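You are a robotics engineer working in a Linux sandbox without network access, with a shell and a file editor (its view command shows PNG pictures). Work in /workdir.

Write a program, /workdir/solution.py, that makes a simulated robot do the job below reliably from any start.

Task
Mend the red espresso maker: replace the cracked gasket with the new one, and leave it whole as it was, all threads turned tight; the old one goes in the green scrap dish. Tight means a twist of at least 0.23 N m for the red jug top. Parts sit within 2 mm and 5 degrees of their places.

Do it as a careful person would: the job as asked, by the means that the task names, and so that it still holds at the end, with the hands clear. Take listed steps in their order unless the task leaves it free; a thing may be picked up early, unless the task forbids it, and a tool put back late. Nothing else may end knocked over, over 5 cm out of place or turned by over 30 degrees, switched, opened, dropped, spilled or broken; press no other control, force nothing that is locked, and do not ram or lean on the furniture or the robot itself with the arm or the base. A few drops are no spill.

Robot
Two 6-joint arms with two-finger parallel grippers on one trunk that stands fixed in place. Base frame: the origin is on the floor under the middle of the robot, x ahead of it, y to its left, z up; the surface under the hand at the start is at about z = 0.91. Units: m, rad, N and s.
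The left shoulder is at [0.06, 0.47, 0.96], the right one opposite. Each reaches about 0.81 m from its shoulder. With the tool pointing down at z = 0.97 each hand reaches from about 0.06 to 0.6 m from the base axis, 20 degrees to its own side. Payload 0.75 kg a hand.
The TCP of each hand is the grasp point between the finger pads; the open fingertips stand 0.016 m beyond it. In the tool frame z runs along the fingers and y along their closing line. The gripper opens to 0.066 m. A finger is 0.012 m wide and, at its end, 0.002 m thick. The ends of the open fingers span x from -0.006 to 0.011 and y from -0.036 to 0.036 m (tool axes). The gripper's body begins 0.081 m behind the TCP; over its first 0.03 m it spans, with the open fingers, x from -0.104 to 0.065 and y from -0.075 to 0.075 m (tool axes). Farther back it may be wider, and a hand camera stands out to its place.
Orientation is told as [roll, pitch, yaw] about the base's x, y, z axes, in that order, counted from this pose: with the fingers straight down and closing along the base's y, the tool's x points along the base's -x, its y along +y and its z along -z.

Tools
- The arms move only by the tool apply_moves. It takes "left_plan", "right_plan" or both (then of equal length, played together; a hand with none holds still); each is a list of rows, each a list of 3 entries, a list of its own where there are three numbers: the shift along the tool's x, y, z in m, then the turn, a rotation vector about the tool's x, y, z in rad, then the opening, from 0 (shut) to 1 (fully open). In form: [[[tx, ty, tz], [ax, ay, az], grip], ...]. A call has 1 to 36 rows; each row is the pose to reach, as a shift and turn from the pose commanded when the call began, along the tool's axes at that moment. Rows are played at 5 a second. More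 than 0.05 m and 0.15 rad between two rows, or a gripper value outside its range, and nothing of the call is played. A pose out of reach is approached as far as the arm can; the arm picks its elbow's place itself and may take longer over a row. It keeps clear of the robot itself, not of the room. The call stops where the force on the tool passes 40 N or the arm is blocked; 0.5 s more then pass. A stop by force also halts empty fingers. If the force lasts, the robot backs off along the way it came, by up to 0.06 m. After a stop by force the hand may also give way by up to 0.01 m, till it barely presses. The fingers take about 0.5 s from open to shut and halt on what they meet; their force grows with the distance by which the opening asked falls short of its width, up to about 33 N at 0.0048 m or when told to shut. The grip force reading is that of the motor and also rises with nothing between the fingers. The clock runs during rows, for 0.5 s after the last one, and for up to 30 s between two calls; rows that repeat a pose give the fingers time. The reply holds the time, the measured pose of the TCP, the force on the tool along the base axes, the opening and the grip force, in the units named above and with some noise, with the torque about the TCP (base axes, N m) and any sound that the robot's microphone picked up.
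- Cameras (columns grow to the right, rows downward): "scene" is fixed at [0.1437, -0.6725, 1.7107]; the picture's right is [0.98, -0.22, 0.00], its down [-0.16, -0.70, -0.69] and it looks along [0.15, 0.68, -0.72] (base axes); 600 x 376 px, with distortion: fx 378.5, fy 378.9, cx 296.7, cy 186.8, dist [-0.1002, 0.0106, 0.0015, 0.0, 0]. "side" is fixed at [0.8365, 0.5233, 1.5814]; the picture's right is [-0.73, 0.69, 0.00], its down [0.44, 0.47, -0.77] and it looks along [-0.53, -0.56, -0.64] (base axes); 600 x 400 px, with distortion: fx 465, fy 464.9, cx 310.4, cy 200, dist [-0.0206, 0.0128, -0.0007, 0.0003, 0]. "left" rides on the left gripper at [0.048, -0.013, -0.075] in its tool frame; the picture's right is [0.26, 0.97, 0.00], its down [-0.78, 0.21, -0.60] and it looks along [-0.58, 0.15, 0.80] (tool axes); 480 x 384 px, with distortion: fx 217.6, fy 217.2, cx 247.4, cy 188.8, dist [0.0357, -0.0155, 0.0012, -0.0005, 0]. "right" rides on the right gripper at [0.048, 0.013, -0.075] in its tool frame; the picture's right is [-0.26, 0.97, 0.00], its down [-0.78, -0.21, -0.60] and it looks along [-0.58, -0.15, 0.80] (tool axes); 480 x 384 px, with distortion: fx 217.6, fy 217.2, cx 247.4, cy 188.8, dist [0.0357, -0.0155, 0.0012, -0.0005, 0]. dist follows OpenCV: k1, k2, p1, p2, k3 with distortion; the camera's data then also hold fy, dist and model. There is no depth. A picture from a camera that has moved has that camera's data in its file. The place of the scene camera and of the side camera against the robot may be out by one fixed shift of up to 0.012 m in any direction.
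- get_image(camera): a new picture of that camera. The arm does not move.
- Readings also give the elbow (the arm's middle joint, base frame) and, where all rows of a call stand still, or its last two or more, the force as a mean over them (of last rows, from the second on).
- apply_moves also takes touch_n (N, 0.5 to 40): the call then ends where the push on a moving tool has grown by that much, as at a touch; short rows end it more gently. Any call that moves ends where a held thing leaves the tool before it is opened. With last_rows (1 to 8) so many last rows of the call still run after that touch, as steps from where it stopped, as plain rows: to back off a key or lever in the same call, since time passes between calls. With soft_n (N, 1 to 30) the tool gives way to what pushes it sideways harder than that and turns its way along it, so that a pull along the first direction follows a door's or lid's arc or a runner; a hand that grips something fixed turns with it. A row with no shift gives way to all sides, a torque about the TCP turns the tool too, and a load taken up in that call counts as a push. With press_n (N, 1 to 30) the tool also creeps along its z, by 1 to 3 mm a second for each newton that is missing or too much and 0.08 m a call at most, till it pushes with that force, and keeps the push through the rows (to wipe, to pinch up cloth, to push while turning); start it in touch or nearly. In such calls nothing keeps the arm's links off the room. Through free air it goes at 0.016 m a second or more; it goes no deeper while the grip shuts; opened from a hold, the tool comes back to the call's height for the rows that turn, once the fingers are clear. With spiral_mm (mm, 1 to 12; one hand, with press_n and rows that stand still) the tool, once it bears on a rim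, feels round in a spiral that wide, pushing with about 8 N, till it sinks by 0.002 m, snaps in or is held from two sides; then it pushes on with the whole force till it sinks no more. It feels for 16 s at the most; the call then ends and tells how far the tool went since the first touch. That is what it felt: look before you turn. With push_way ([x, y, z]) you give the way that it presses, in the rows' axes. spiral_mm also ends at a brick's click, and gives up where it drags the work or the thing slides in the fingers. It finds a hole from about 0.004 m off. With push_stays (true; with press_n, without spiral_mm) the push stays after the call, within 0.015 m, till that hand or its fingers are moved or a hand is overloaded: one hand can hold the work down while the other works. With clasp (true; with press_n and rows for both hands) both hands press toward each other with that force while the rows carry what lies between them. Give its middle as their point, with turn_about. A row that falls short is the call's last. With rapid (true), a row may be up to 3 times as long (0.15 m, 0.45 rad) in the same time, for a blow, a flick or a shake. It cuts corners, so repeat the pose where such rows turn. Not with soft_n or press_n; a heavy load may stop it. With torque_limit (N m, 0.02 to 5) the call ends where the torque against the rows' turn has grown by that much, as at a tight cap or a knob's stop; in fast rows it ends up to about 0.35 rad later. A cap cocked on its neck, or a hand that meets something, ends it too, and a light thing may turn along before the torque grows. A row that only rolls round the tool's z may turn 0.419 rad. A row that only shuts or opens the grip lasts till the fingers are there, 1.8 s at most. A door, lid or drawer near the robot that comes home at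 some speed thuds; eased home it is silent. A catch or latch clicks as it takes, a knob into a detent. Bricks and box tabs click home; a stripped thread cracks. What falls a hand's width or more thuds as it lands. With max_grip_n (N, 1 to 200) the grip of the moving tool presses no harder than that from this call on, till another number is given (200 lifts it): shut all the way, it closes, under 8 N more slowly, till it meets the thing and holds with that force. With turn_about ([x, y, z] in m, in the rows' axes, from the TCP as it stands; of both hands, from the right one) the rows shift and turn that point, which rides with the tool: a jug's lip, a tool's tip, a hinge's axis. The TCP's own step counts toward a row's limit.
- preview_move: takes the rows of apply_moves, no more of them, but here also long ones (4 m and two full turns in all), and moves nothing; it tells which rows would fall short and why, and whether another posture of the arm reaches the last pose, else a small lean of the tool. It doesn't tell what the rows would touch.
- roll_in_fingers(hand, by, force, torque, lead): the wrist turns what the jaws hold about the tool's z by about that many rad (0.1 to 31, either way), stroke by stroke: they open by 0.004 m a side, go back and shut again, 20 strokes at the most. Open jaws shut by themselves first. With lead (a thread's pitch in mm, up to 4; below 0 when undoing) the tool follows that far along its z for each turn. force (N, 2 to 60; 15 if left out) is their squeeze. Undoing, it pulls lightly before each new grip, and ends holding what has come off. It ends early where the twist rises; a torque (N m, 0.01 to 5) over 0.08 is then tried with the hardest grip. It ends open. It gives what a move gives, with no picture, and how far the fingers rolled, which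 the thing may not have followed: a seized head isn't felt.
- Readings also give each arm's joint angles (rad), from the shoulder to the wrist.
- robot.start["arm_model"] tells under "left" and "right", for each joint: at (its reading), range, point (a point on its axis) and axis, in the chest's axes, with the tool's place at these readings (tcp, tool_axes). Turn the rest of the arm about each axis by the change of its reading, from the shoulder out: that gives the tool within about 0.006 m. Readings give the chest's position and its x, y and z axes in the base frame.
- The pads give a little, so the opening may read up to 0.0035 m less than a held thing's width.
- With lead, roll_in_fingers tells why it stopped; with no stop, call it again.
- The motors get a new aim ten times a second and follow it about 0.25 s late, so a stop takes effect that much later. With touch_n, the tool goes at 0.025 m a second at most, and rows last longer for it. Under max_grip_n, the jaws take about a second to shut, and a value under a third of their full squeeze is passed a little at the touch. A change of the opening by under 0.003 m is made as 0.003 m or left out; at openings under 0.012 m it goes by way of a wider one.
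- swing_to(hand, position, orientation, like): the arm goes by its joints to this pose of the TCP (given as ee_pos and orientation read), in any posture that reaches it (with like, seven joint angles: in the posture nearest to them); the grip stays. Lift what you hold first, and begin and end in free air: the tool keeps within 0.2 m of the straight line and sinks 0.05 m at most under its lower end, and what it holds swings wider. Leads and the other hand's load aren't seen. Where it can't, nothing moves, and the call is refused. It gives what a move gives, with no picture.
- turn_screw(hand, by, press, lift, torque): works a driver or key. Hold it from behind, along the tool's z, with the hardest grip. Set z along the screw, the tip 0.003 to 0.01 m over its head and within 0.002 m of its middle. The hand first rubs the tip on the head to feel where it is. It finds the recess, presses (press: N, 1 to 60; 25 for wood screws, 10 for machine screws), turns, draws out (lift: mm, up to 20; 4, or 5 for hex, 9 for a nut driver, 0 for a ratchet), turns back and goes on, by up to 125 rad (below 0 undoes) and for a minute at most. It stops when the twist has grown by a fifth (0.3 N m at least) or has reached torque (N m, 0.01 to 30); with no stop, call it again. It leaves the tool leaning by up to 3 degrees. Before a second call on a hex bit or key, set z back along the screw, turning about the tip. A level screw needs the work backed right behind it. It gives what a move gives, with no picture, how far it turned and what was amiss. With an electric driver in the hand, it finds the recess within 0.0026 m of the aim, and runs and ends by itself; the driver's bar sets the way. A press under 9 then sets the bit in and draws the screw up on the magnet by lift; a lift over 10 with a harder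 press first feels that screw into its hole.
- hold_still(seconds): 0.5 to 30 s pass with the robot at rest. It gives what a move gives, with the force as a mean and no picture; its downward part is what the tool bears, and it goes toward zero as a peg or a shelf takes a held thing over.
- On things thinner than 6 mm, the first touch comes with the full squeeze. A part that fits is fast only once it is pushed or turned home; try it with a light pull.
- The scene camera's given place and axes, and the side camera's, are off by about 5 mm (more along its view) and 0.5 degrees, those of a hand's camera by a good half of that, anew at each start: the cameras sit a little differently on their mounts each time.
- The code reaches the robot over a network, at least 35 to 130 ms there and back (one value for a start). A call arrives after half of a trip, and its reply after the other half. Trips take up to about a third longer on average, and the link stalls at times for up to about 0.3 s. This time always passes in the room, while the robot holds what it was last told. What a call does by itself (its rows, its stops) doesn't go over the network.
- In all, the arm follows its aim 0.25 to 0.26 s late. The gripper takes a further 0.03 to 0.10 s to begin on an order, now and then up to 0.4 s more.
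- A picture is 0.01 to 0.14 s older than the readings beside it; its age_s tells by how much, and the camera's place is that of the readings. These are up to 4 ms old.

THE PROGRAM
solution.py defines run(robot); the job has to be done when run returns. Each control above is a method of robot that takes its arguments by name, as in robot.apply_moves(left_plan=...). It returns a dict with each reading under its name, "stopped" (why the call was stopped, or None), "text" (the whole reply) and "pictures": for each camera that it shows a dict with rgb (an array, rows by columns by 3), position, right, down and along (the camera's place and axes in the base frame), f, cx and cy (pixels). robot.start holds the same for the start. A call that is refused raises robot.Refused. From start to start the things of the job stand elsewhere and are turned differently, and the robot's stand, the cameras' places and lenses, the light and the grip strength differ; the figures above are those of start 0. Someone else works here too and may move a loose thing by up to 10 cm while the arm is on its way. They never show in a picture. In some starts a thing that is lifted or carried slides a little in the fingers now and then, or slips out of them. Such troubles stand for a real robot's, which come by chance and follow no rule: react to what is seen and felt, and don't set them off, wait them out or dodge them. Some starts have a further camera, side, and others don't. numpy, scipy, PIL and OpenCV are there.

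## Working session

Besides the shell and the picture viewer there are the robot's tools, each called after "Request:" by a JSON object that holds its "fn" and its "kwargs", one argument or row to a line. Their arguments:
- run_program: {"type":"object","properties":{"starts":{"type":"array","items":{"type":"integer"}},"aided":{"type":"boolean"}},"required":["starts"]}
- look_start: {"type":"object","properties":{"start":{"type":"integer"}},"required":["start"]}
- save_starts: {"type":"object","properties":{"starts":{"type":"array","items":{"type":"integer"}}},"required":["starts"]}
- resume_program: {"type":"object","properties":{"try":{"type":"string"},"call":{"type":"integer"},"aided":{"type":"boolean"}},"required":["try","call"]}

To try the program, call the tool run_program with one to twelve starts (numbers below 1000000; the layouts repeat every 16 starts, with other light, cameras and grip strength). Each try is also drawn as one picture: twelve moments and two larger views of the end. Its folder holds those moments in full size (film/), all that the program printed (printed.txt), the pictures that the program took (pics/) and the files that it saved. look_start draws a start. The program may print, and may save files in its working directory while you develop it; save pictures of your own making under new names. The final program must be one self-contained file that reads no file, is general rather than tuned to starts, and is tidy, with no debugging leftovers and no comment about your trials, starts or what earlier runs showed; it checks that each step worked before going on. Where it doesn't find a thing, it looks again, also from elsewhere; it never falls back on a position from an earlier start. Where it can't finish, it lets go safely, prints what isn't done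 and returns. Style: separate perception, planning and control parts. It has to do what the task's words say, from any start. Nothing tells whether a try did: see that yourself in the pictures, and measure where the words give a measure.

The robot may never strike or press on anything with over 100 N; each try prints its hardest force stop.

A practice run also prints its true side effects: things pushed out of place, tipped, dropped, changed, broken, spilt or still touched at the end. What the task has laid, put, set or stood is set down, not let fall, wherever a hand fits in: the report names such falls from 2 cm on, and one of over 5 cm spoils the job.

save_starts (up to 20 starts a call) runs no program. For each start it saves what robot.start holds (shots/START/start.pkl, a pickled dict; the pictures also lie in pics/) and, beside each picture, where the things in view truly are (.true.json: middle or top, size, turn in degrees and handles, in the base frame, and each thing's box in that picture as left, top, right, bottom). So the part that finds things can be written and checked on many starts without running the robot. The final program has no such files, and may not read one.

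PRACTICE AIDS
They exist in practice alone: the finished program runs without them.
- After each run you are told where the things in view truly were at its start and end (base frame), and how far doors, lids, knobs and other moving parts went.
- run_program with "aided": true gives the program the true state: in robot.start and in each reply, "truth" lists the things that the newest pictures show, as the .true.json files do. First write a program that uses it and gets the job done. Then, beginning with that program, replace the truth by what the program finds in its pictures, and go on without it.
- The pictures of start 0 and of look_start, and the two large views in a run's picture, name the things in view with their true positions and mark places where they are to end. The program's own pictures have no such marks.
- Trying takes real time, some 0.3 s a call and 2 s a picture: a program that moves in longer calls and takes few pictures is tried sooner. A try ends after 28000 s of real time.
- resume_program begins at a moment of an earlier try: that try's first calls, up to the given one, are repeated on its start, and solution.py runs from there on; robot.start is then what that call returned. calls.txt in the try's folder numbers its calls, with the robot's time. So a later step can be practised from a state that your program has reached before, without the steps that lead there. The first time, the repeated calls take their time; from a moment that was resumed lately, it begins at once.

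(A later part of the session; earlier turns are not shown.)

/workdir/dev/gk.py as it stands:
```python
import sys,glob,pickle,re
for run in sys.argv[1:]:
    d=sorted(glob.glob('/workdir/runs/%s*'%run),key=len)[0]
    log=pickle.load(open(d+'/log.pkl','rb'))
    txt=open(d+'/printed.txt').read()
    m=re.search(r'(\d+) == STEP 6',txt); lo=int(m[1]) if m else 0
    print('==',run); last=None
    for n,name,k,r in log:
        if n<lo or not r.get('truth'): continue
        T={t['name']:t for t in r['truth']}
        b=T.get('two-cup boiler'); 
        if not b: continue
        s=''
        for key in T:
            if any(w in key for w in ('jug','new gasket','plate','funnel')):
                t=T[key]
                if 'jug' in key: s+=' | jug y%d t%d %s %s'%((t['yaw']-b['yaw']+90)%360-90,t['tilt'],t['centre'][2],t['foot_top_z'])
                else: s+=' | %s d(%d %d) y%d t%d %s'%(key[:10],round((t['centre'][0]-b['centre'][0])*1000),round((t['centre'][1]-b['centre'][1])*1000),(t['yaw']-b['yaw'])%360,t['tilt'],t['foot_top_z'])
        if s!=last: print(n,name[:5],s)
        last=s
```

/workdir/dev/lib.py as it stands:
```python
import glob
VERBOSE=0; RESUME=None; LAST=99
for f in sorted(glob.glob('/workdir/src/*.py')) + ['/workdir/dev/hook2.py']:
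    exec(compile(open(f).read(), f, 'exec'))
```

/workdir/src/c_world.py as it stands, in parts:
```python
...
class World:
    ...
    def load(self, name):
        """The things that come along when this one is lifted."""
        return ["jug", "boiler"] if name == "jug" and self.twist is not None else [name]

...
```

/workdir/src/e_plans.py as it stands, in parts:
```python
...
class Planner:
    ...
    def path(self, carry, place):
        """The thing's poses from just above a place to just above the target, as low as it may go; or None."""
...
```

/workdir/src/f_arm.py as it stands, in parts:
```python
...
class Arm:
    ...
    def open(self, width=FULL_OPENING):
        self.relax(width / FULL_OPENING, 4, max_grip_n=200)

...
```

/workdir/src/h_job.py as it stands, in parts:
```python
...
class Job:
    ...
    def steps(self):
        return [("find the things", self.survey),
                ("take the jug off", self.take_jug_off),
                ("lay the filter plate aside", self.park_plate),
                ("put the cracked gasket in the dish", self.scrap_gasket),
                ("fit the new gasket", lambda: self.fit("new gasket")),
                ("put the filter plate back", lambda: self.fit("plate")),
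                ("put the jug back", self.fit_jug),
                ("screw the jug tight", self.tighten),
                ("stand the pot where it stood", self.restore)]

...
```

Request:
{"fn": "resume_program", "kwargs": {
  "try": "043_start6",
  "call": 361,
  "aided": true
}}

```text
start 6: the program ran to its end; ended at 965 s after 194 calls; force stops 0; side effects: none; picture: runs/047_start6/film.png
truly, at the start (base frame, m): two-cup boiler middle [0.346, 0.201, 0.939], turned -146.0 degrees; new gasket middle [0.325, 0.072, 0.932], turned -80.0 degrees; red jug top middle [0.355, 0.207, 1.013], turned -146.0 degrees; scrap top [0.339, 0.379, 0.914], turned 178.0 degrees; green scrap dish middle [0.339, 0.379, 0.919], turned 178.0 degrees; spares box middle [0.325, 0.072, 0.92], turned -80.0 degrees
truly, at the end (base frame, m): two-cup boiler middle [0.335, 0.2, 0.939], turned 175.0 degrees; red jug top middle [0.345, 0.194, 1.012], turned 150.0 degrees; cracked gasket middle [0.341, 0.379, 0.916], turned -158.0 degrees; scrap top [0.339, 0.379, 0.914], turned 178.0 degrees; green scrap dish middle [0.339, 0.379, 0.919], turned 178.0 degrees; pantry cupboard drawer middle [0.49, 0.385, 0.781], slid to 0.0 (shut 0.0, open 0.475); spares box middle [0.326, 0.072, 0.92], turned -80.0 degrees
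truly, parts that move: kitchen scale tare button slides from 0 (shut) to 2 (open) mm: -0 at the start, -0 to -0 on the way, -0 at the end; top cutlery unit drawer slides from 0 (shut) to 475 (open) mm: 0 at the start, 0 to 0 on the way, 0 at the end; pantry cupboard drawer slides from 0 (shut) to 475 (open) mm: 0 at the start, 0 to 0 on the way, 0 at the end
RESUMED /workdir/runs/043_start6 8
361 == STEP 8 stand the pot where it stood pics 0 0s clock 716.6000
380 holder 0.0621
417 FINE 1 -26:0.20[b175] -26:0.35[b175] -26:0.49[b175] -24:0.49[b175] -23:0.31[b176] -21:0.28[b176] -20:0.26[b176] -17:0.17[b176] -15:0.09[b176] -14:0.08[b176] -13:0.10[b176] -11:0.06[b176] -9:0.06[b176] -8:0.13[b176] -7:0.05[b176] -5:0.08[b176] -4:0.08[b176] -3:0.09[b176] -1:0.02[b176] 0:0.08[b176] 2:0.14[b176] 3:0.07[b176] 5:0.14[b176] 6:0.12[b176] 8:0.11[b176] 9:0.15[b176] ([0.959, 1.066], 1.013) 0.0619
465 FINE -1 10:0.05[b175] 9:0.09[b175] 7:0.10[b175] 5:0.06[b175] 5:0.06[b175] 4:0.04[b175] 3:0.09[b175] 1:0.04[b175] 0:0.08[b175] -1:0.12[b175] -3:0.11[b175] -5:0.11[b175] -6:0.05[b175] -7:0.05[b175] -8:0.05[b175] -10:0.08[b175] -12:0.07[b175] -13:0.11[b175] -14:0.05[b175] -15:0.13[b175] -17:0.07[b175] -18:0.17[b175] -19:0.25[b175] -19:0.36[b175] -21:0.30[b175] -22:0.35[b175] -23:0.43[b175] -24:0.56[b175] -25:0.66[b175] -25:0.73[b174] -26:0.68[b174] -27:0.69[b173] -27:0.77[b172] -28:0.84[b172] ([0.959, 1.066], 1.012) 0.0621
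507 FINE 1 -28:0.12[b172] -27:0.23[b172] -28:0.40[b173] -28:0.53[b173] -27:0.53[b174] -26:0.64[b174] -25:0.70[b174] -23:0.52[b174] -21:0.31[b175] -20:0.37[b175] -19:0.37[b175] -18:0.45[b175] -17:0.53[b175] -13:0.23[b175] -11:0.13[b175] -11:0.24[b175] -9:0.25[b175] -7:0.12[b175] -6:0.24[b175] -5:0.31[b175] -4:0.30[b175] -2:0.19[b175] 1:0.03[b175] 1:0.22[b175] 3:0.15[b175] 3:0.33[b175] ([0.959, 1.066], 1.013) 0.0619
546 FINE -1 3:0.01[b175] 3:0.06[b175] 3:0.12[b175] 0:0.07[b175] -1:0.11[b175] -1:0.09[b175] -2:0.20[b175] -3:0.32[b175] -6:0.08[b175] -7:0.11[b175] -9:0.02[b175] -10:0.09[b175] -11:0.11[b175] -13:0.09[b175] -14:0.15[b175] -15:0.17[b175] -16:0.27[b175] -17:0.33[b175] -18:0.16[b174] -20:0.19[b174] -21:0.28[b174] -22:0.28[b174] -24:0.40[b175] -23:0.49[b174] -24:0.61[b174] ([0.959, 1.066], 1.012) 0.0621
555 == DONE pics 20 885s
555 TIME 885 cpu 12 {'swing_to': 96, 'get_image': 33, 'apply_moves': 745}
```

```bash
cd /workdir; for r in runs/046* runs/047*; do cut -c1-1500 $r/printed.txt; done
```

```text
RESUMED /workdir/runs/043_start2 8
365 == STEP 8 stand the pot where it stood pics 0 0s clock 687.7000
382 holder 0.0624
421 FINE 1 16:0.01[b-171] 16:0.11[b-171] 18:0.02[b-171] 19:0.09[b-171] 21:0.03[b-171] 22:0.05[b-171] 23:0.12[b-171] 25:0.07[b-171] 27:0.09[b-171] 28:0.07[b-171] 29:0.03[b-171] 31:0.04[b-171] 33:0.08[b-171] 34:0.09[b-171] 34:0.10[b-171] 36:0.10[b-171] 38:0.09[b-171] 39:0.09[b-171] 41:0.05[b-171] 43:0.09[b-171] 43:0.04[b-171] 44:0.20[b-171] 46:0.14[b-171] 47:0.13[b-171] 49:0.06[b-171] 51:0.06[b-171] ([0.96, 1.067], 1.013) 0.0620
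470 FINE -1 51:0.06[b-171] 51:0.05[b-171] 49:0.03[b-171] 49:0.12[b-171] 48:0.04[b-171] 46:0.03[b-171] 43:0.05[b-171] 43:0.10[b-171] 40:0.02[b-171] 40:0.05[b-171] 37:0.10[b-171] 37:0.03[b-171] 34:0.08[b-171] 34:0.11[b-171] 33:0.04[b-171] 32:0.06[b-171] 30:0.12[b-171] 27:0.02[b-171] 27:0.03[b-171] 26:0.02[b-171] 24:0.07[b-171] 23:0.05[b-171] 20:0.04[b-171] 20:0.04[b-171] 18:0.09[b-171] 16:0.10[b-171] 15:0.11[b-171] 15:0.11[b-171] 15:0.18[b-171] 15:0.39[b-171] 15:0.47[b-172] 15:0.62[b-173] 15:0.66[b-174] 15:0.72[b-175] 15:0.80[b-176] ([0.959, 1.067], 1.013) 0.0620
510 FINE 1 16:0.06[b-176] 16:0.21[b-176] 15:0.31[b-175] 18:0.14[b-175] 20:0.09[b-175] 21:0.12[b-175] 22:0.17[b-175] 24:0.12[b-175] 26:0.06[b-175] 28:0.04[b-175] 29:0.01[b-175] 30:0.08[b-175] 31:0.09[b-175] 33:0.06[b-175] 34:0.11[b-175] 35:0.14[b-175] 37:0.14[b-175] 38:0.13[b-175] 40:0.13[b-175] 41:0.13[b-175] 42:0.11[b-175] 44:0.10[b-175] 45:0.09[b-175] 47:0.14[b-175] 48:0.09[b-175] 49:0.13[b-175] ([0.96, 1.067], 1.013) 0.0620
555 FINE -1 49:0.01[b-175] 49:0.06[b-175] 47:0.10[b-175] 46:0.05[b-175] 46:0.06[b-175] 44:0.04[b-175] 43:0.05[b-175] 42:0.01[b-175] 40:0.02[b-175] 38:0.09[b-175] 36:0.08[b-175] 36:0.03[b-175] 35:0.04[b-175] 34:0.09[b-175] 33:0.02[b-175] 30:0.03[b-175] 29:0.10[b-175] 28:0.01[b-175] 26:0.06[b-175] 25:0.01[b-175] 23:0.06[b-175] 22:0.08[b-175] 20:0.03[b-175] 19:0.09[b-175] 19:0.06[b-175] 17:0.00[b-175] 15:0.03[b-175] 15:0.13[b-175] 15:0.27[b-175] 15:0.48[b-175] 15:0.63[b-176] ([0.959, 1.067], 1.013) 0.0620
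563 == DONE pics 20 926s
563 TIME 926 cpu 13 {'swing_to': 90, 'get_image': 31, 'apply_moves': 793}
RESUMED /workdir/runs/043_start6 8
361 == STEP 8 stand the pot where it stood pics 0 0s clock 716.6000
380 holder 0.0621
417 FINE 1 -26:0.20[b175] -26:0.35[b175] -26:0.49[b175] -24:0.49[b175] -23:0.31[b176] -21:0.28[b176] -20:0.26[b176] -17:0.17[b176] -15:0.09[b176] -14:0.08[b176] -13:0.10[b176] -11:0.06[b176] -9:0.06[b176] -8:0.13[b176] -7:0.05[b176] -5:0.08[b176] -4:0.08[b176] -3:0.09[b176] -1:0.02[b176] 0:0.08[b176] 2:0.14[b176] 3:0.07[b176] 5:0.14[b176] 6:0.12[b176] 8:0.11[b176] 9:0.15[b176] ([0.959, 1.066], 1.013) 0.0619
465 FINE -1 10:0.05[b175] 9:0.09[b175] 7:0.10[b175] 5:0.06[b175] 5:0.06[b175] 4:0.04[b175] 3:0.09[b175] 1:0.04[b175] 0:0.08[b175] -1:0.12[b175] -3:0.11[b175] -5:0.11[b175] -6:0.05[b175] -7:0.05[b175] -8:0.05[b175] -10:0.08[b175] -12:0.07[b175] -13:0.11[b175] -14:0.05[b175] -15:0.13[b175] -17:0.07[b175] -18:0.17[b175] -19:0.25[b175] -19:0.36[b175] -21:0.30[b175] -22:0.35[b175] -23:0.43[b175] -24:0.56[b175] -25:0.66[b175] -25:0.73[b174] -26:0.68[b174] -27:0.69[b173] -27:0.77[b172] -28:0.84[b172] ([0.959, 1.066], 1.012) 0.0621
507 FINE 1 -28:0.12[b172] -27:0.23[b172] -28:0.40[b173] -28:0.53[b173] -27:0.53[b174] -26:0.64[b174] -25:0.70[b174] -23:0.52[b174] -21:0.31[b175] -20:0.37[b175] -19:0.37[b175] -18:0.45[b175] -17:0.53[b175] -13:0.23[b175] -11:0.13[b175] -11:0.24[b175] -9:0.25[b175] -7:0.12[b175] -6:0.24[b175] -5:0.31[b175] -4:0.30[b175] -2:0.19[b175] 1:0.03[b175] 1:0.22[b175] 3:0.15[b175] 3:0.33[b175] ([0.959, 1.066], 1.013) 0.0619
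546 FINE -1 3:0.01[b175] 3:0.06[b175] 3:0.12[b175] 0:0.07[b175] -1:0.11[b175] -1:0.09[b175] -2:0.20[b175] -3:0.32[b175] -6:0.08[b175] -7:0.11[b175] -9:0.02[b175] -10:0.09[b175] -11:0.11[b175] -13:0.09[b175] -14:0.15[b175] -15:0.17[b175] -16:0.27[b175] -17:0.33[b175] -18:0.16[b174] -20:0.19[b174] -21:0.28[b174] -22:0.28[b174] -24:0.40[b175] -23:0.49[b174] -24:0.61[b174] ([0.959, 1.066], 1.012) 0.0621
555 == DONE pics 20 885s
555 TIME 885 cpu 12 {'swing_to': 96, 'get_image': 33, 'apply_moves': 745}
```

```bash
cd /workdir; for r in 043_start1 042_start3 042_start4 043_start11 043_start5 043_start6 043_start14; do python3 dev/gk.py $r | grep -v "1.0[3-9][0-9] \[" | grep -v "0.96[0-9] \[0.91" | awk '{k=$0; sub(/^[0-9]+ [a-z_]+ /,"",k); sub(/.*jug/,"",k); if (k!=last) print; last=k}' | sed 's/two-cup fu/fun/; s/new gasket/G/; s/filter pla/P/; s/\[0\.9/[/g; s/, 0\.9/,/g' | head -9 | cut -c1-170; done; grep -h "twirl\|jug height" runs/043_start{1,2,5,6,11,14}/printed.txt | tr '\n' ';'
```

```text
== 043_start1
274 apply  | fun d(1 -1) y0 t0 [18,71] | G d(1 0) y5 t0 [69,73] | P d(1 0) y0 t0 [71,77] | jug y214 t1 1.04 [86, 1.095]
285 apply  | fun d(1 -1) y0 t0 [18,71] | G d(0 0) y5 t0 [69,73] | P d(0 0) y1 t0 [71,77] | jug y214 t0 1.019 [65, 1.073]
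302 apply  | fun d(1 -1) y0 t0 [18,71] | G d(1 0) y6 t0 [69,73] | P d(0 0) y1 t0 [71,77] | jug y-43 t0 1.016 [63, 1.07]
313 apply  | fun d(1 -1) y0 t0 [18,71] | G d(1 0) y6 t0 [69,73] | P d(1 0) y1 t0 [71,77] | jug y-43 t0 1.016 [62, 1.07]
314 apply  | fun d(1 0) y1 t0 [18,71] | G d(1 1) y6 t0 [69,73] | P d(1 1) y1 t0 [71,77] | jug y59 t0 1.013 [6, 1.067]
315 apply  | fun d(1 -1) y0 t0 [18,71] | G d(1 0) y6 t0 [69,73] | P d(1 0) y1 t0 [71,77] | jug y58 t0 1.013 [6, 1.067]
348 apply  | G d(0 0) y5 t0 [69,73] | jug y57 t0 1.013 [6, 1.067]
349 apply  | G d(0 0) y5 t0 [69,73] | jug y53 t0 1.013 [6, 1.067]
== 042_start3
294 apply  | fun d(0 0) y359 t0 [18,71] | G d(0 1) y14 t0 [69,73] | P d(0 1) y0 t0 [71,77] | jug y206 t0 1.04 [86, 1.094]
295 apply  | fun d(0 0) y359 t0 [18,71] | G d(0 1) y14 t0 [69,73] | P d(0 1) y0 t0 [71,77] | jug y215 t0 1.04 [86, 1.094]
306 apply  | fun d(1 -1) y359 t0 [18,71] | G d(0 0) y14 t0 [69,73] | P d(0 0) y0 t0 [71,77] | jug y215 t0 1.019 [65, 1.073]
308 apply  | fun d(1 0) y359 t0 [18,71] | G d(0 1) y14 t0 [69,73] | P d(0 1) y0 t0 [71,77] | jug y215 t0 1.019 [65, 1.072]
319 apply  | fun d(1 0) y359 t0 [18,71] | G d(1 1) y14 t0 [69,73] | P d(0 1) y0 t0 [71,77] | jug y215 t0 1.019 [65, 1.073]
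320 apply  | fun d(0 0) y359 t0 [18,71] | G d(0 0) y14 t0 [69,73] | P d(0 1) y0 t0 [71,77] | jug y-42 t0 1.016 [63, 1.07]
321 apply  | fun d(0 0) y359 t0 [18,71] | G d(0 0) y14 t0 [69,73] | P d(0 1) y0 t0 [71,77] | jug y-43 t0 1.016 [63, 1.07]
331 apply  | fun d(0 -1) y359 t0 [18,71] | G d(0 0) y14 t0 [69,73] | P d(0 0) y0 t0 [71,77] | jug y-42 t0 1.016 [63, 1.07]
== 042_start4
282 apply  | fun d(1 1) y352 t0 [18,71] | G d(0 0) y81 t0 [69,73] | P d(1 0) y274 t0 [71,77] | jug y214 t0 1.04 [87, 1.094]
292 apply  | fun d(0 0) y352 t0 [18,71] | G d(0 -1) y80 t0 [69,73] | P d(0 -1) y274 t0 [71,77] | jug y214 t0 1.019 [65, 1.072]
307 apply  | fun d(0 0) y352 t0 [18,71] | G d(0 -1) y80 t0 [69,73] | P d(1 -1) y274 t0 [71,77] | jug y213 t0 1.019 [65, 1.073]
308 apply  | fun d(0 0) y352 t0 [18,71] | G d(0 -1) y80 t0 [69,73] | P d(0 -1) y274 t0 [71,77] | jug y-45 t0 1.016 [62, 1.07]
309 apply  | fun d(0 0) y353 t0 [18,71] | G d(0 -1) y81 t0 [69,73] | P d(0 -1) y275 t0 [71,77] | jug y-44 t0 1.016 [63, 1.07]
323 apply  | fun d(1 0) y352 t0 [18,71] | G d(0 -1) y81 t0 [69,73] | P d(1 -1) y275 t0 [71,77] | jug y57 t0 1.013 [6, 1.067]
348 apply  | G d(0 -1) y81 t0 [69,73] | jug y58 t0 1.013 [6, 1.067]
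360 apply  | G d(0 -1) y81 t0 [69,73] | jug y57 t0 1.013 [6, 1.067]
== 043_start11
272 apply  | fun d(0 0) y352 t0 [18,71] | G d(0 0) y100 t0 [69,73] | P d(0 0) y15 t0 [71,77] | jug y213 t0 1.03 [76, 1.084]
278 apply  | fun d(0 0) y352 t0 [18,71] | G d(0 0) y100 t0 [69,73] | P d(0 1) y15 t0 [71,77] | jug y212 t0 1.019 [65, 1.073]
280 apply  | fun d(0 0) y352 t0 [18,71] | G d(0 0) y100 t0 [69,73] | P d(0 0) y15 t0 [71,77] | jug y212 t0 1.019 [65, 1.072]
293 apply  | fun d(0 0) y352 t0 [18,71] | G d(0 0) y100 t0 [69,73] | P d(0 1) y15 t0 [71,77] | jug y213 t0 1.019 [65, 1.073]
294 apply  | fun d(0 0) y352 t0 [18,71] | G d(0 0) y101 t0 [69,73] | P d(0 1) y15 t0 [71,77] | jug y-41 t0 1.016 [63, 1.07]
306 apply  | fun d(0 0) y352 t0 [18,71] | G d(-1 0) y100 t0 [69,73] | P d(0 1) y15 t0 [71,77] | jug y63 t0 1.013 [6, 1.067]
331 swing  | G d(-1 0) y101 t0 [69,73] | jug y64 t0 1.013 [6, 1.067]
340 apply  | G d(-1 0) y101 t0 [69,73] | jug y59 t0 1.013 [6, 1.067]
== 043_start5
337 apply  | fun d(0 0) y0 t0 [18,71] | G d(0 1) y13 t0 [69,73] | jug y209 t0 1.019 [65, 1.073]
339 apply  | fun d(0 0) y0 t0 [18,71] | G d(0 0) y13 t0 [69,73] | jug y209 t0 1.019 [65, 1.072]
355 apply  | fun d(0 0) y0 t0 [18,71] | G d(0 0) y13 t0 [69,73] | jug y209 t0 1.019 [66, 1.073]
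356 apply  | fun d(0 0) y0 t0 [18,71] | G d(0 0) y13 t0 [69,73] | jug y-49 t0 1.016 [63, 1.07]
368 apply  | fun d(0 0) y0 t0 [18,71] | G d(0 0) y13 t0 [69,73] | jug y52 t0 1.013 [6, 1.067]
383 apply  | fun d(1 0) y0 t0 [18,71] | G d(0 0) y13 t0 [69,73] | jug y52 t0 1.014 [6, 1.067]
384 apply  | fun d(1 -1) y0 t1 [23,77] | G d(0 -1) y13 t1 [74,79] | jug y52 t1 1.019 [64, 1.073]
386 apply  | fun d(0 0) y0 t1 [21,75] | G d(0 0) y13 t1 [72,76] | jug y52 t1 1.017 [62, 1.071]
== 043_start6
270 apply  | fun d(0 0) y359 t0 [18,71] | G d(0 0) y105 t0 [69,73] | P d(0 0) y1 t0 [71,77] | jug y161 t0 1.04 [86, 1.094]
277 apply  | fun d(1 0) y0 t0 [18,71] | G d(0 0) y106 t0 [69,73] | P d(1 1) y2 t0 [71,77] | jug y215 t0 1.019 [65, 1.073]
279 apply  | fun d(1 0) y0 t0 [18,71] | G d(0 0) y106 t0 [69,73] | P d(1 1) y2 t0 [71,77] | jug y215 t0 1.019 [66, 1.073]
294 apply  | fun d(2 0) y0 t0 [18,71] | G d(1 0) y106 t0 [69,73] | P d(1 0) y2 t0 [71,77] | jug y215 t0 1.019 [65, 1.073]
295 apply  | fun d(1 0) y0 t0 [18,71] | G d(0 0) y106 t0 [69,73] | P d(1 0) y2 t0 [71,77] | jug y-46 t0 1.016 [63, 1.07]
307 apply  | fun d(1 0) y0 t0 [18,71] | G d(1 0) y105 t0 [69,73] | P d(1 0) y2 t0 [71,77] | jug y54 t0 1.013 [6, 1.067]
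324 apply  | G d(0 0) y105 t0 [69,73] | jug y53 t0 1.013 [6, 1.067]
325 apply  | G d(0 0) y105 t0 [69,73] | jug y54 t0 1.013 [6, 1.067]
== 043_start14
343 apply  | fun d(0 1) y353 t0 [18,71] | G d(0 1) y22 t0 [69,73] | P d(0 1) y9 t0 [71,77] | jug y216 t1 1.04 [86, 1.095]
353 apply  | fun d(0 0) y353 t0 [18,71] | G d(0 0) y22 t0 [69,73] | P d(0 0) y9 t0 [71,77] | jug y215 t0 1.019 [65, 1.073]
370 apply  | fun d(1 0) y353 t0 [18,71] | G d(1 0) y22 t0 [69,73] | P d(1 0) y9 t0 [71,77] | jug y-44 t0 1.016 [63, 1.07]
389 apply  | fun d(1 0) y354 t0 [18,71] | G d(1 0) y23 t0 [69,73] | P d(1 0) y9 t0 [71,77] | jug y60 t0 1.013 [6, 1.067]
390 apply  | fun d(1 0) y354 t0 [18,71] | G d(1 0) y23 t0 [69,73] | P d(1 0) y9 t0 [71,77] | jug y59 t0 1.013 [6, 1.067]
402 apply  | fun d(0 -1) y353 t1 [22,76] | G d(0 -1) y22 t1 [73,78] | P d(0 -1) y9 t1 [75,82] | jug y59 t1 1.018 [64, 1.072]
405 apply  | fun d(0 -1) y353 t0 [22,75] | G d(-1 -1) y22 t0 [73,77] | P d(-1 -1) y9 t0 [75,81] | jug y59 t0 1.017 [63, 1.071]
406 apply  | fun d(0 -1) y353 t0 [22,76] | G d(0 -1) y22 t0 [74,77] | P d(0 -1) y9 t0 [76,81] | jug y59 t0 1.018 [64, 1.072]
31 jug height 0.0004;91 twirl 4.3864 0.0804 0.0020;104 twirl 4.3864 0.1344 0.0020;114 jug height -0.0000;286 jug height 0.0009;302 twirl -4.5761 0.0894 -0.0033;314 twirl -4.5761 0.1354 -0.0032;381 jug height 0.0006;405 jug height -0.0000;30 jug height -0.0000;84 twirl 4.3915 0.1026 0.0026;100 twirl 4.3915 0.1012 0.0023;111 jug height 0.0002;286 jug height 0.0008;303 twirl -4.5761 0.1316 -0.0034;315 twirl -4.5761 0.1328 -0.0031;382 jug height 0.0002;34 jug height 0.0008;91 twirl 4.3894 0.0805 0.0014;103 twirl 4.3894 0.0381 0.0008;122 twirl 3.4773 0.1030 -0.0006;138 twirl 3.4773 0.0894 -0.0003;148 jug height 0.0000;338 jug height 0.0021;356 twirl -4.5761 0.0353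 -0.0034;368 twirl -4.5761 0.1005 -0.0031;391 jug height -0.0002;460 jug height -0.0002;478 jug height -0.0004;32 jug height 0.0002;90 twirl 4.3877 0.1269 0.0025;102 twirl 4.3877 0.1395 0.0021;113 jug height -0.0002;278 jug height 0.0008;295 twirl -4.5761 0.0867 -0.0032;307 twirl -4.5761 0.0751 -0.0035;382 jug height -0.0001;402 jug height -0.0004;28 jug height 0.0003;82 twirl 4.3890 0.1118 0.0026;94 twirl 4.3890 0.1120 0.0023;105 jug height -0.0001;279 jug height 0.0011;294 twirl -4.5761 0.0581 -0.0031;306 twirl -4.5761 0.0986 -0.0030;372 jug height 0.0003;392 jug height 0.0000;31 jug height 0.0004;88 twirl 4.3897 0.1484 -0.0000;102 twirl 4.3897 0.0930 0.0003;137 jug height 0.0046;143 jug height 0.0002;158 twirl 4.5680 0.1423 0.0013;170 twirl 4.5680 0.0662 -0.0010;180 jug height -0.0001;354 jug height 0.0009;370 twirl -4.5761 0.1131 -0.0033;389 twirl -4.5761 0.1219 -0.0032;408 jug height -0.0003;487 jug height -0.0002;507 jug height -0.0001;
```

```bash
cd /workdir; cat > dev/zt.py <<'E'
import sys,glob,pickle,os,math
for d in sorted(glob.glob('/workdir/runs/*')):
    if not os.path.exists(d+'/log.pkl'): continue
    try: log=pickle.load(open(d+'/log.pkl','rb'))
    except Exception as e: continue
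    out=[]; last=None; off=False
    for e in log:
        n,name,k,r=e
        if not r.get('truth'): continue
        T={t['name']:t for t in r['truth']}
        b=T.get('two-cup boiler'); j=T.get('red jug top')
        if not b or not j: continue
        if j['centre'][2]<0.99 or j['centre'][2]>1.03:
            if not off: out.append('OFF')
            off=True; continue
        off=False
        if b['foot_top_z'][0]>0.9104 or j['tilt']>0: continue
        tw=(j['yaw']-b['yaw']+90)%360-90
        z=round((j['foot_top_z'][0]-0.959+j['centre'][2]-1.013+j['foot_top_z'][1]-1.066)*1000)
        if last is None or abs(tw-last[0])>3 or z!=last[1]: out.append('%d:%d'%(tw,z)); last=(tw,z)
    print(d[14:],' '.join(out)[:900])
E
python3 dev/zt.py
```

```text
Traceback (most recent call last):
  File "/workdir/dev/zt.py", line 8, in <module>
    n,name,k,r=e
    ^^^^^^^^^^
ValueError: too many values to unpack (expected 4)
```

```bash
cd /workdir; sed -i 's/        n,name,k,r=e/        r=[x for x in e if isinstance(x,dict)][-1]/' dev/zt.py; python3 dev/zt.py
```

```text
Traceback (most recent call last):
  File "/workdir/dev/zt.py", line 8, in <module>
    r=[x for x in e if isinstance(x,dict)][-1]
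      ~~~~~~~~~~~~~~~~~~~~~~~~~~~~~~~~~~~~^^^^
IndexError: list index out of range
```

```bash
cd /workdir; sed -i 's/        r=\[x for x in e if isinstance(x,dict)\]\[-1\]/        r=([{}]+[x for x in e if isinstance(x,dict)])[-1]/' dev/zt.py; python3 dev/zt.py
```

```text
002_start0 
003_start0 
004_start0 
005_start0 
006_start0 
007_start0 
008_start0 
009_start0 
010_start0 
011_start0 
012_start0 
014_start0 
015_start0 
016_start0 
017_start0 
018_start0 
019_start0 
020_start0 
021_start0 
022_start0 
023_start0 
024_start0 
025_start0 
026_start0 
027_start0 
028_start0 
028_start1 
028_start2 
028_start3 
028_start4 
028_start5 
028_start6 
028_start7 
029_start10 
029_start11 
029_start12 
029_start13 
029_start14 
029_start15 
029_start8 
029_start9 
030_start0 0:0 0:1 0:0 0:1 0:0
031_start0 0:0 0:2 0:1 0:0 0:1 0:0 0:1 9:2 14:2 20:2 25:2 30:2 38:2 42:2 46:2
032_start0 0:0 0:1 0:0 0:1 0:0 0:1 4:1 9:1 15:2 20:2 26:2 31:2 36:2 43:2 47:2 47:3 47:2 -62:10 -62:11 192:18 193:19 OFF OFF
033_start0 OFF
034_start0 OFF
035_start0 OFF
036_start0 OFF
037_start0 OFF 213:49 213:46 214:49 OFF 213:19 213:20 213:19 -45:11 53:2
038_start0 -62:11 40:2 18:2 14:2 10:2 6:1 1:1 0:0 0:2 0:1 0:0
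039_start0 213:20 213:19 -44:11 67:2 67:3 67:2 61:2 55:2 51:2 45:2 40:2 35:1 30:0 24:0 19:0 14:0 9:0 2:1 -1:0 -7:0 -11:-1 -17:-1 -17:0 -17:-1
040_start0 213:20 213:19 -44:11 258:9
041_start0 213:20 213:19 -40:11 -40:10 63:2 63:3 63:2 56:2 49:2 42:2 34:1 27:0 20:0 14:0 6:0 0:0 -6:0 -14:-1 -20:-1 -25:-1 -29:-1
042_start1 0:0 0:1 0:0 0:1 0:0 0:1 0:0 0:1 0:0 0:1 0:0 0:1 0:0
042_start2 0:0 0:1 0:0 0:1 6:1 13:1 20:2 29:2 45:2 62:3 72:3 72:4 -38:12 201:19 OFF 77:-8 OFF
042_start3 0:0 0:1 0:0 0:1 0:0 0:1 6:2 14:2 21:2 29:2 46:2 63:3 72:3 73:4 -44:11 -43:12 194:19 OFF 66:-2 OFF 215:19 215:18 215:19 -42:11 65:2 50:2 33:0 28:0 29:1 29:0
042_start4 0:0 0:1 0:0 0:1 7:1 14:2 21:2 30:2 46:2 63:3 73:3 73:4 -54:11 196:18 196:19 OFF 70:-4 OFF 214:18 213:19 -45:10 -44:11 57:2 51:2 43:2 39:1 39:2 38:1 39:2
043_start1 0:0 0:1 0:0 0:1 0:0 6:1 14:1 21:2 29:2 46:2 63:3 73:3 -46:11 -46:12 198:19 OFF 89:-5 OFF 214:19 -43:11 -43:10 59:2 53:2 49:2 43:1 38:1 34:0 33:1 33:0 33:1 33:0 33:1 33:0 33:1 33:0 36:1 42:2 49:2
043_start11 0:0 0:1 0:0 0:1 0:0 0:1 5:1 13:2 20:2 29:2 45:2 62:3 72:3 72:4 -42:11 -42:12 203:18 OFF OFF 213:52 OFF 212:19 212:18 213:19 -41:11 63:2 59:2 54:2 46:2 41:2 35:1 31:0 25:0 19:0 15:0 23:0 30:0 37:1 37:2
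043_start12 0:0 0:1 0:0 0:1 0:0 0:1 11:1 18:2 26:2 43:2 61:3 70:3 -44:11 -44:12 6:14 OFF 5:13 5:14 5:13 5:14 5:13 5:14 5:13 5:16 5:13 5:14 5:13 5:14 5:13 5:14 5:13 5:14 5:13 5:14 5:13 5:14
043_start14 0:0 0:1 0:0 0:1 0:0 6:1 14:2 21:2 28:2 45:2 63:3 72:3 218:8 56:15 OFF 55:16 56:15 -50:19 -50:18 -50:20 204:19 OFF 96:-9 OFF 215:19 -44:11 60:2 52:2 48:2 38:2 35:0 30:0 26:0 20:0 15:0 8:0 3:0 -2:0 -10:-1 -14:-1 -18:-1 -23:-1 -26:0 -26:-1 -17:-1 -10:-1 -3:0
043_start2 0:0 0:1 0:0 0:1 0:0 0:1 0:0 0:1 4:1 12:2 19:2 27:2 46:2 61:3 71:3 -39:12 205:18 OFF 96:-23 OFF 213:19 -46:11 -46:10 54:2 48:2 42:2 37:2 31:0 25:0 19:0 15:0 15:1 16:0 16:1 16:0 16:1 24:0 31:0 38:2
043_start5 0:0 0:1 0:0 0:1 0:0 0:1 0:0 0:1 7:1 13:2 20:2 28:2 45:2 62:3 72:3 72:4 -58:11 -58:12 169:18 OFF 169:19 169:18 169:19 -3:18 -4:19 189:18 189:19 OFF OFF 209:19 209:18 209:20 -49:11 52:2 52:3 52:2 47:2 40:2 35:2 29:0 24:0 18:0 12:0 6:0 1:0 -5:0 -11:0 -16:-1 -22:-1 -27:-1 -31:-1 -20:-1 -12:0
043_start6 0:0 0:2 0:1 0:0 0:1 0:0 6:1 13:1 20:2 27:2 45:2 62:3 72:3 -45:11 -45:12 204:19 OFF 100:-2 OFF 215:19 215:20 215:19 -46:11 54:2 49:2 42:2 39:1 30:0 24:0 19:0 13:0 6:0 1:0 -5:0 -10:-1 -16:-1 -20:-1 -24:-1 -15:-1 -8:0
043_start7 0:0 0:1 0:0 0:1 0:0 0:1 6:1 13:2 20:2 28:2 45:2 63:3 72:3 -48:11 94:16 94:17 OFF
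046_start2 15:0 19:0 23:0 27:0 31:1 36:1 39:2 43:2 47:2 51:2 46:2 40:2 34:1 34:0 30:0 26:0 20:0 16:0 15:1 15:0 15:1 15:0 16:1 16:0 20:0 24:0 28:0 33:1 37:1 38:2 42:2 47:2 43:2 38:2 36:1 35:2 34:1 33:0 29:0 25:0 20:0 15:0 15:1 15:0
047_start6 -26:-1 -21:-1 -17:-1 -13:-1 -9:-1 -8:0 -4:0 0:0 5:0 9:0 5:0 1:0 -3:0 -7:0 -8:-1 -12:-1 -17:-1 -21:-1 -25:-1 -21:-1 -17:-1 -13:-1 -9:0 -5:0 1:0 -3:0 -7:0 -9:-1 -13:-1 -17:-1 -21:-1 -25:-1
```

```bash
cd /workdir; cat > dev/zp.py <<'E'
import sys,glob,pickle,os,math
for d in sorted(glob.glob('/workdir/runs/04[1-3]*')):
    if not os.path.exists(d+'/log.pkl'): continue
    log=pickle.load(open(d+'/log.pkl','rb'))
    print(d[14:])
    for key in ('plate','cracked','new gasket','funnel'):
        out=[]; last=None
        for n,name,k,r in log:
            T={t['name']:t for t in r.get('truth') or []}
            b=T.get('two-cup boiler'); j=[t for k,t in T.items() if key in k]
            if not b or not j or b['foot_top_z'][0]>0.9104: continue
            j=j[0]
            s='%d/%d/%d y%d'%(tuple(round(x*1000)%100 for x in (j['foot_top_z'][0],j['centre'][2],j['foot_top_z'][1]))+(round((j['yaw']-b['yaw'])%360/3)*3,))
            if math.dist(j['centre'][:2],b['centre'][:2])>0.003 or j['foot_top_z'][1]>0.98: s='-'
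            if s[:8]!=last: out.append('%d:%s'%(n,s)); last=s[:8]
        print('    ',key,j and j['size'],' '.join(out)[:260])
E
python3 dev/zp.py
```

```text
041_start0
     plate [] 
     cracked [0.057, 0.057, 0.004] 288:-
     new gasket [] 
     funnel [] 
042_start1
     plate [] 
     cracked [] 
     new gasket [0.057, 0.057, 0.004] 1:-
     funnel [] 
042_start2
     plate [] 101:71/74/77 y0 125:- 246:71/74/77 y360
     cracked [] 101:69/71/73 y0 168:69/71/74 y357 169:-
     new gasket [0.057, 0.057, 0.004] 1:- 204:76/78/80 y117 205:73/76/78 y117 206:75/76/78 y117 207:75/77/79 y117 209:71/74/77 y117 212:69/71/73 y117
     funnel [] 101:18/44/71 y0 258:18/45/71 y0 259:18/44/71 y0
042_start3
     plate [] 103:71/74/77 y0 123:- 252:73/76/79 y0 254:- 256:71/74/76 y0 257:71/74/77 y0
     cracked [0.057, 0.057, 0.004] 103:69/71/73 y0 188:69/71/74 y360 189:-
     new gasket [0.057, 0.057, 0.004] 1:- 228:71/74/78 y12 229:74/77/79 y12 231:70/73/77 y15 233:69/71/73 y15 256:69/71/72 y15 258:69/71/73 y15 387:69/72/74 y15 389:69/71/73 y15
     funnel [] 103:18/44/71 y0 306:18/45/71 y360 308:18/44/71 y360 319:18/45/71 y360 320:18/44/71 y360 331:18/45/71 y360 332:18/44/71 y0
042_start4
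     plate [] 108:71/74/77 y0 135:- 244:73/75/78 y273 245:72/74/77 y273 246:71/74/77 y273
     cracked [0.057, 0.057, 0.004] 108:69/71/73 y0 182:-
     new gasket [0.057, 0.057, 0.004] 1:- 219:71/74/77 y81 220:70/73/76 y81 222:69/71/73 y81
     funnel [] 108:18/44/71 y0 267:18/45/71 y351 268:18/44/71 y351 307:18/45/71 y351 308:18/44/71 y351
043_start1
     plate [] 107:71/74/77 y0 130:- 218:73/76/79 y0 219:- 220:73/76/79 y0 221:74/77/80 y0 223:72/75/78 y0 224:73/76/79 y0 225:72/75/78 y0 228:73/76/79 y0 229:72/75/78 y0 232:74/77/80 y0 233:72/75/78 y0 236:71/74/77 y0 246:72/74/77 y0 247:71/74/77 y0
     cracked [] 107:69/71/73 y0 153:70/72/75 y0 154:-
     new gasket [0.057, 0.057, 0.004] 1:- 194:73/76/79 y6 197:69/73/76 y6 198:69/71/73 y6 223:69/71/74 y6 224:69/71/73 y6 225:69/71/74 y6 228:69/71/73 y6 230:69/71/74 y6 232:69/71/73 y6 233:69/71/74 y6 234:69/71/72 y6 235:69/71/74 y6 236:69/71/73 y6 246:70/71/73 y6 247:69/71/73 y6
     funnel [] 107:18/44/71 y0 246:18/45/71 y0 247:18/44/71 y0 256:18/45/71 y0 257:18/44/71 y0 285:18/45/71 y0 287:18/44/71 y0 301:18/45/71 y0 302:18/44/71 y0 313:18/45/71 y0 314:18/44/71 y0
043_start11
     plate [] 97:71/74/77 y0 121:- 220:72/75/78 y15 221:73/77/80 y15 222:- 225:72/75/77 y15 226:71/74/77 y15
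     cracked [] 97:69/71/73 y0 152:70/72/74 y354 153:-
     new gasket [0.057, 0.057, 0.004] 1:- 196:70/73/76 y99 197:71/74/77 y99 198:72/76/79 y99 200:70/72/75 y99 201:70/73/75 y99 202:69/71/73 y99
     funnel [] 97:18/44/71 y0 236:18/45/71 y354 237:18/44/71 y354 245:18/45/71 y351 246:18/44/71 y351 278:18/45/71 y351 280:18/44/71 y351 293:18/45/71 y351 294:18/44/71 y351 305:18/45/71 y351 306:18/44/71 y351
043_start12
     plate [] 
     cracked [] 
     new gasket [0.057, 0.057, 0.004] 1:-
     funnel [] 
043_start14
     plate [] 173:71/74/77 y0 193:- 306:71/74/77 y9
     cracked [] 173:69/71/73 y0 232:69/71/74 y354 233:- 234:69/71/73 y357 238:70/72/74 y357 239:-
     new gasket [0.057, 0.057, 0.004] 1:- 278:72/75/77 y24 279:74/77/79 y24 280:75/77/79 y24 281:70/73/76 y24 282:70/73/75 y21 283:71/73/76 y24 284:69/71/73 y24
     funnel [] 173:18/44/71 y0 238:18/45/71 y354 239:18/44/71 y354 369:18/45/71 y354 370:18/44/71 y354 388:18/45/71 y354 389:18/44/71 y354 401:18/45/71 y354 409:18/44/71 y354
043_start2
     plate [] 103:71/74/77 y0 124:- 227:75/78/80 y3 229:71/74/77 y3
     cracked [] 103:69/71/73 y0 154:-
     new gasket [0.057, 0.057, 0.004] 1:- 205:71/73/75 y123 208:69/71/73 y123 229:69/71/72 y123 233:69/71/73 y123
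     funnel [] 103:18/44/71 y0 256:18/45/71 y0 257:18/44/71 y0 285:18/45/72 y0 287:18/44/71 y0 302:18/45/71 y0 303:18/44/71 y0 314:18/45/71 y0 316:18/44/71 y0
043_start5
     plate [] 141:71/74/77 y0 168:- 292:74/77/80 y0 293:73/76/79 y360 294:- 296:71/74/77 y360
     cracked [] 141:69/71/73 y0 213:69/71/74 y357 214:-
     new gasket [0.057, 0.057, 0.004] 1:- 257:69/72/74 y15 258:69/71/73 y15 259:72/74/76 y15 261:74/76/78 y15 262:73/75/77 y15 263:74/76/78 y15 264:76/78/80 y15 265:73/75/77 y15 266:72/74/76 y15 267:74/77/80 y15 268:72/74/77 y15 269:69/71/73 y15
     funnel [] 141:18/44/71 y0 316:18/45/71 y0 317:18/44/71 y0 337:18/45/71 y0 339:18/44/71 y0 355:18/45/71 y0 356:18/44/71 y0 367:18/45/71 y0 368:18/44/71 y0 383:18/45/71 y0 390:18/44/71 y0
043_start6
     plate [] 105:71/74/77 y0 128:- 210:75/77/80 y3 211:74/77/80 y3 212:- 214:73/75/78 y3 215:72/75/78 y3 234:71/74/77 y3
     cracked [0.057, 0.057, 0.004] 105:69/71/73 y0 150:70/72/74 y0 151:-
     new gasket [0.057, 0.057, 0.004] 1:- 187:73/76/79 y108 190:70/73/75 y108 192:69/71/73 y108 215:69/71/74 y108 227:69/71/73 y108
     funnel [] 105:18/44/71 y0 245:18/45/71 y360 246:18/44/71 y360 294:18/45/71 y0 295:18/44/71 y0 306:18/45/71 y0 307:18/44/71 y0
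043_start7
     plate [] 
     cracked [] 
     new gasket [0.057, 0.057, 0.004] 1:-
     funnel [] 
```

```bash
cd /workdir; for r in 046 047; do python3 dev/gk.py $r | sed 's/two-cup fu/fun/; s/new gasket/G/; s/filter pla/P/; s/\[0\.9/[/g; s/, 0\.9/,/g' | grep "G d" | awk 'NR%4==0' | cut -c1-170 | head -24; done; python3 dev/vw.py 046 420 475 2 4
```

```text
(no output)
```

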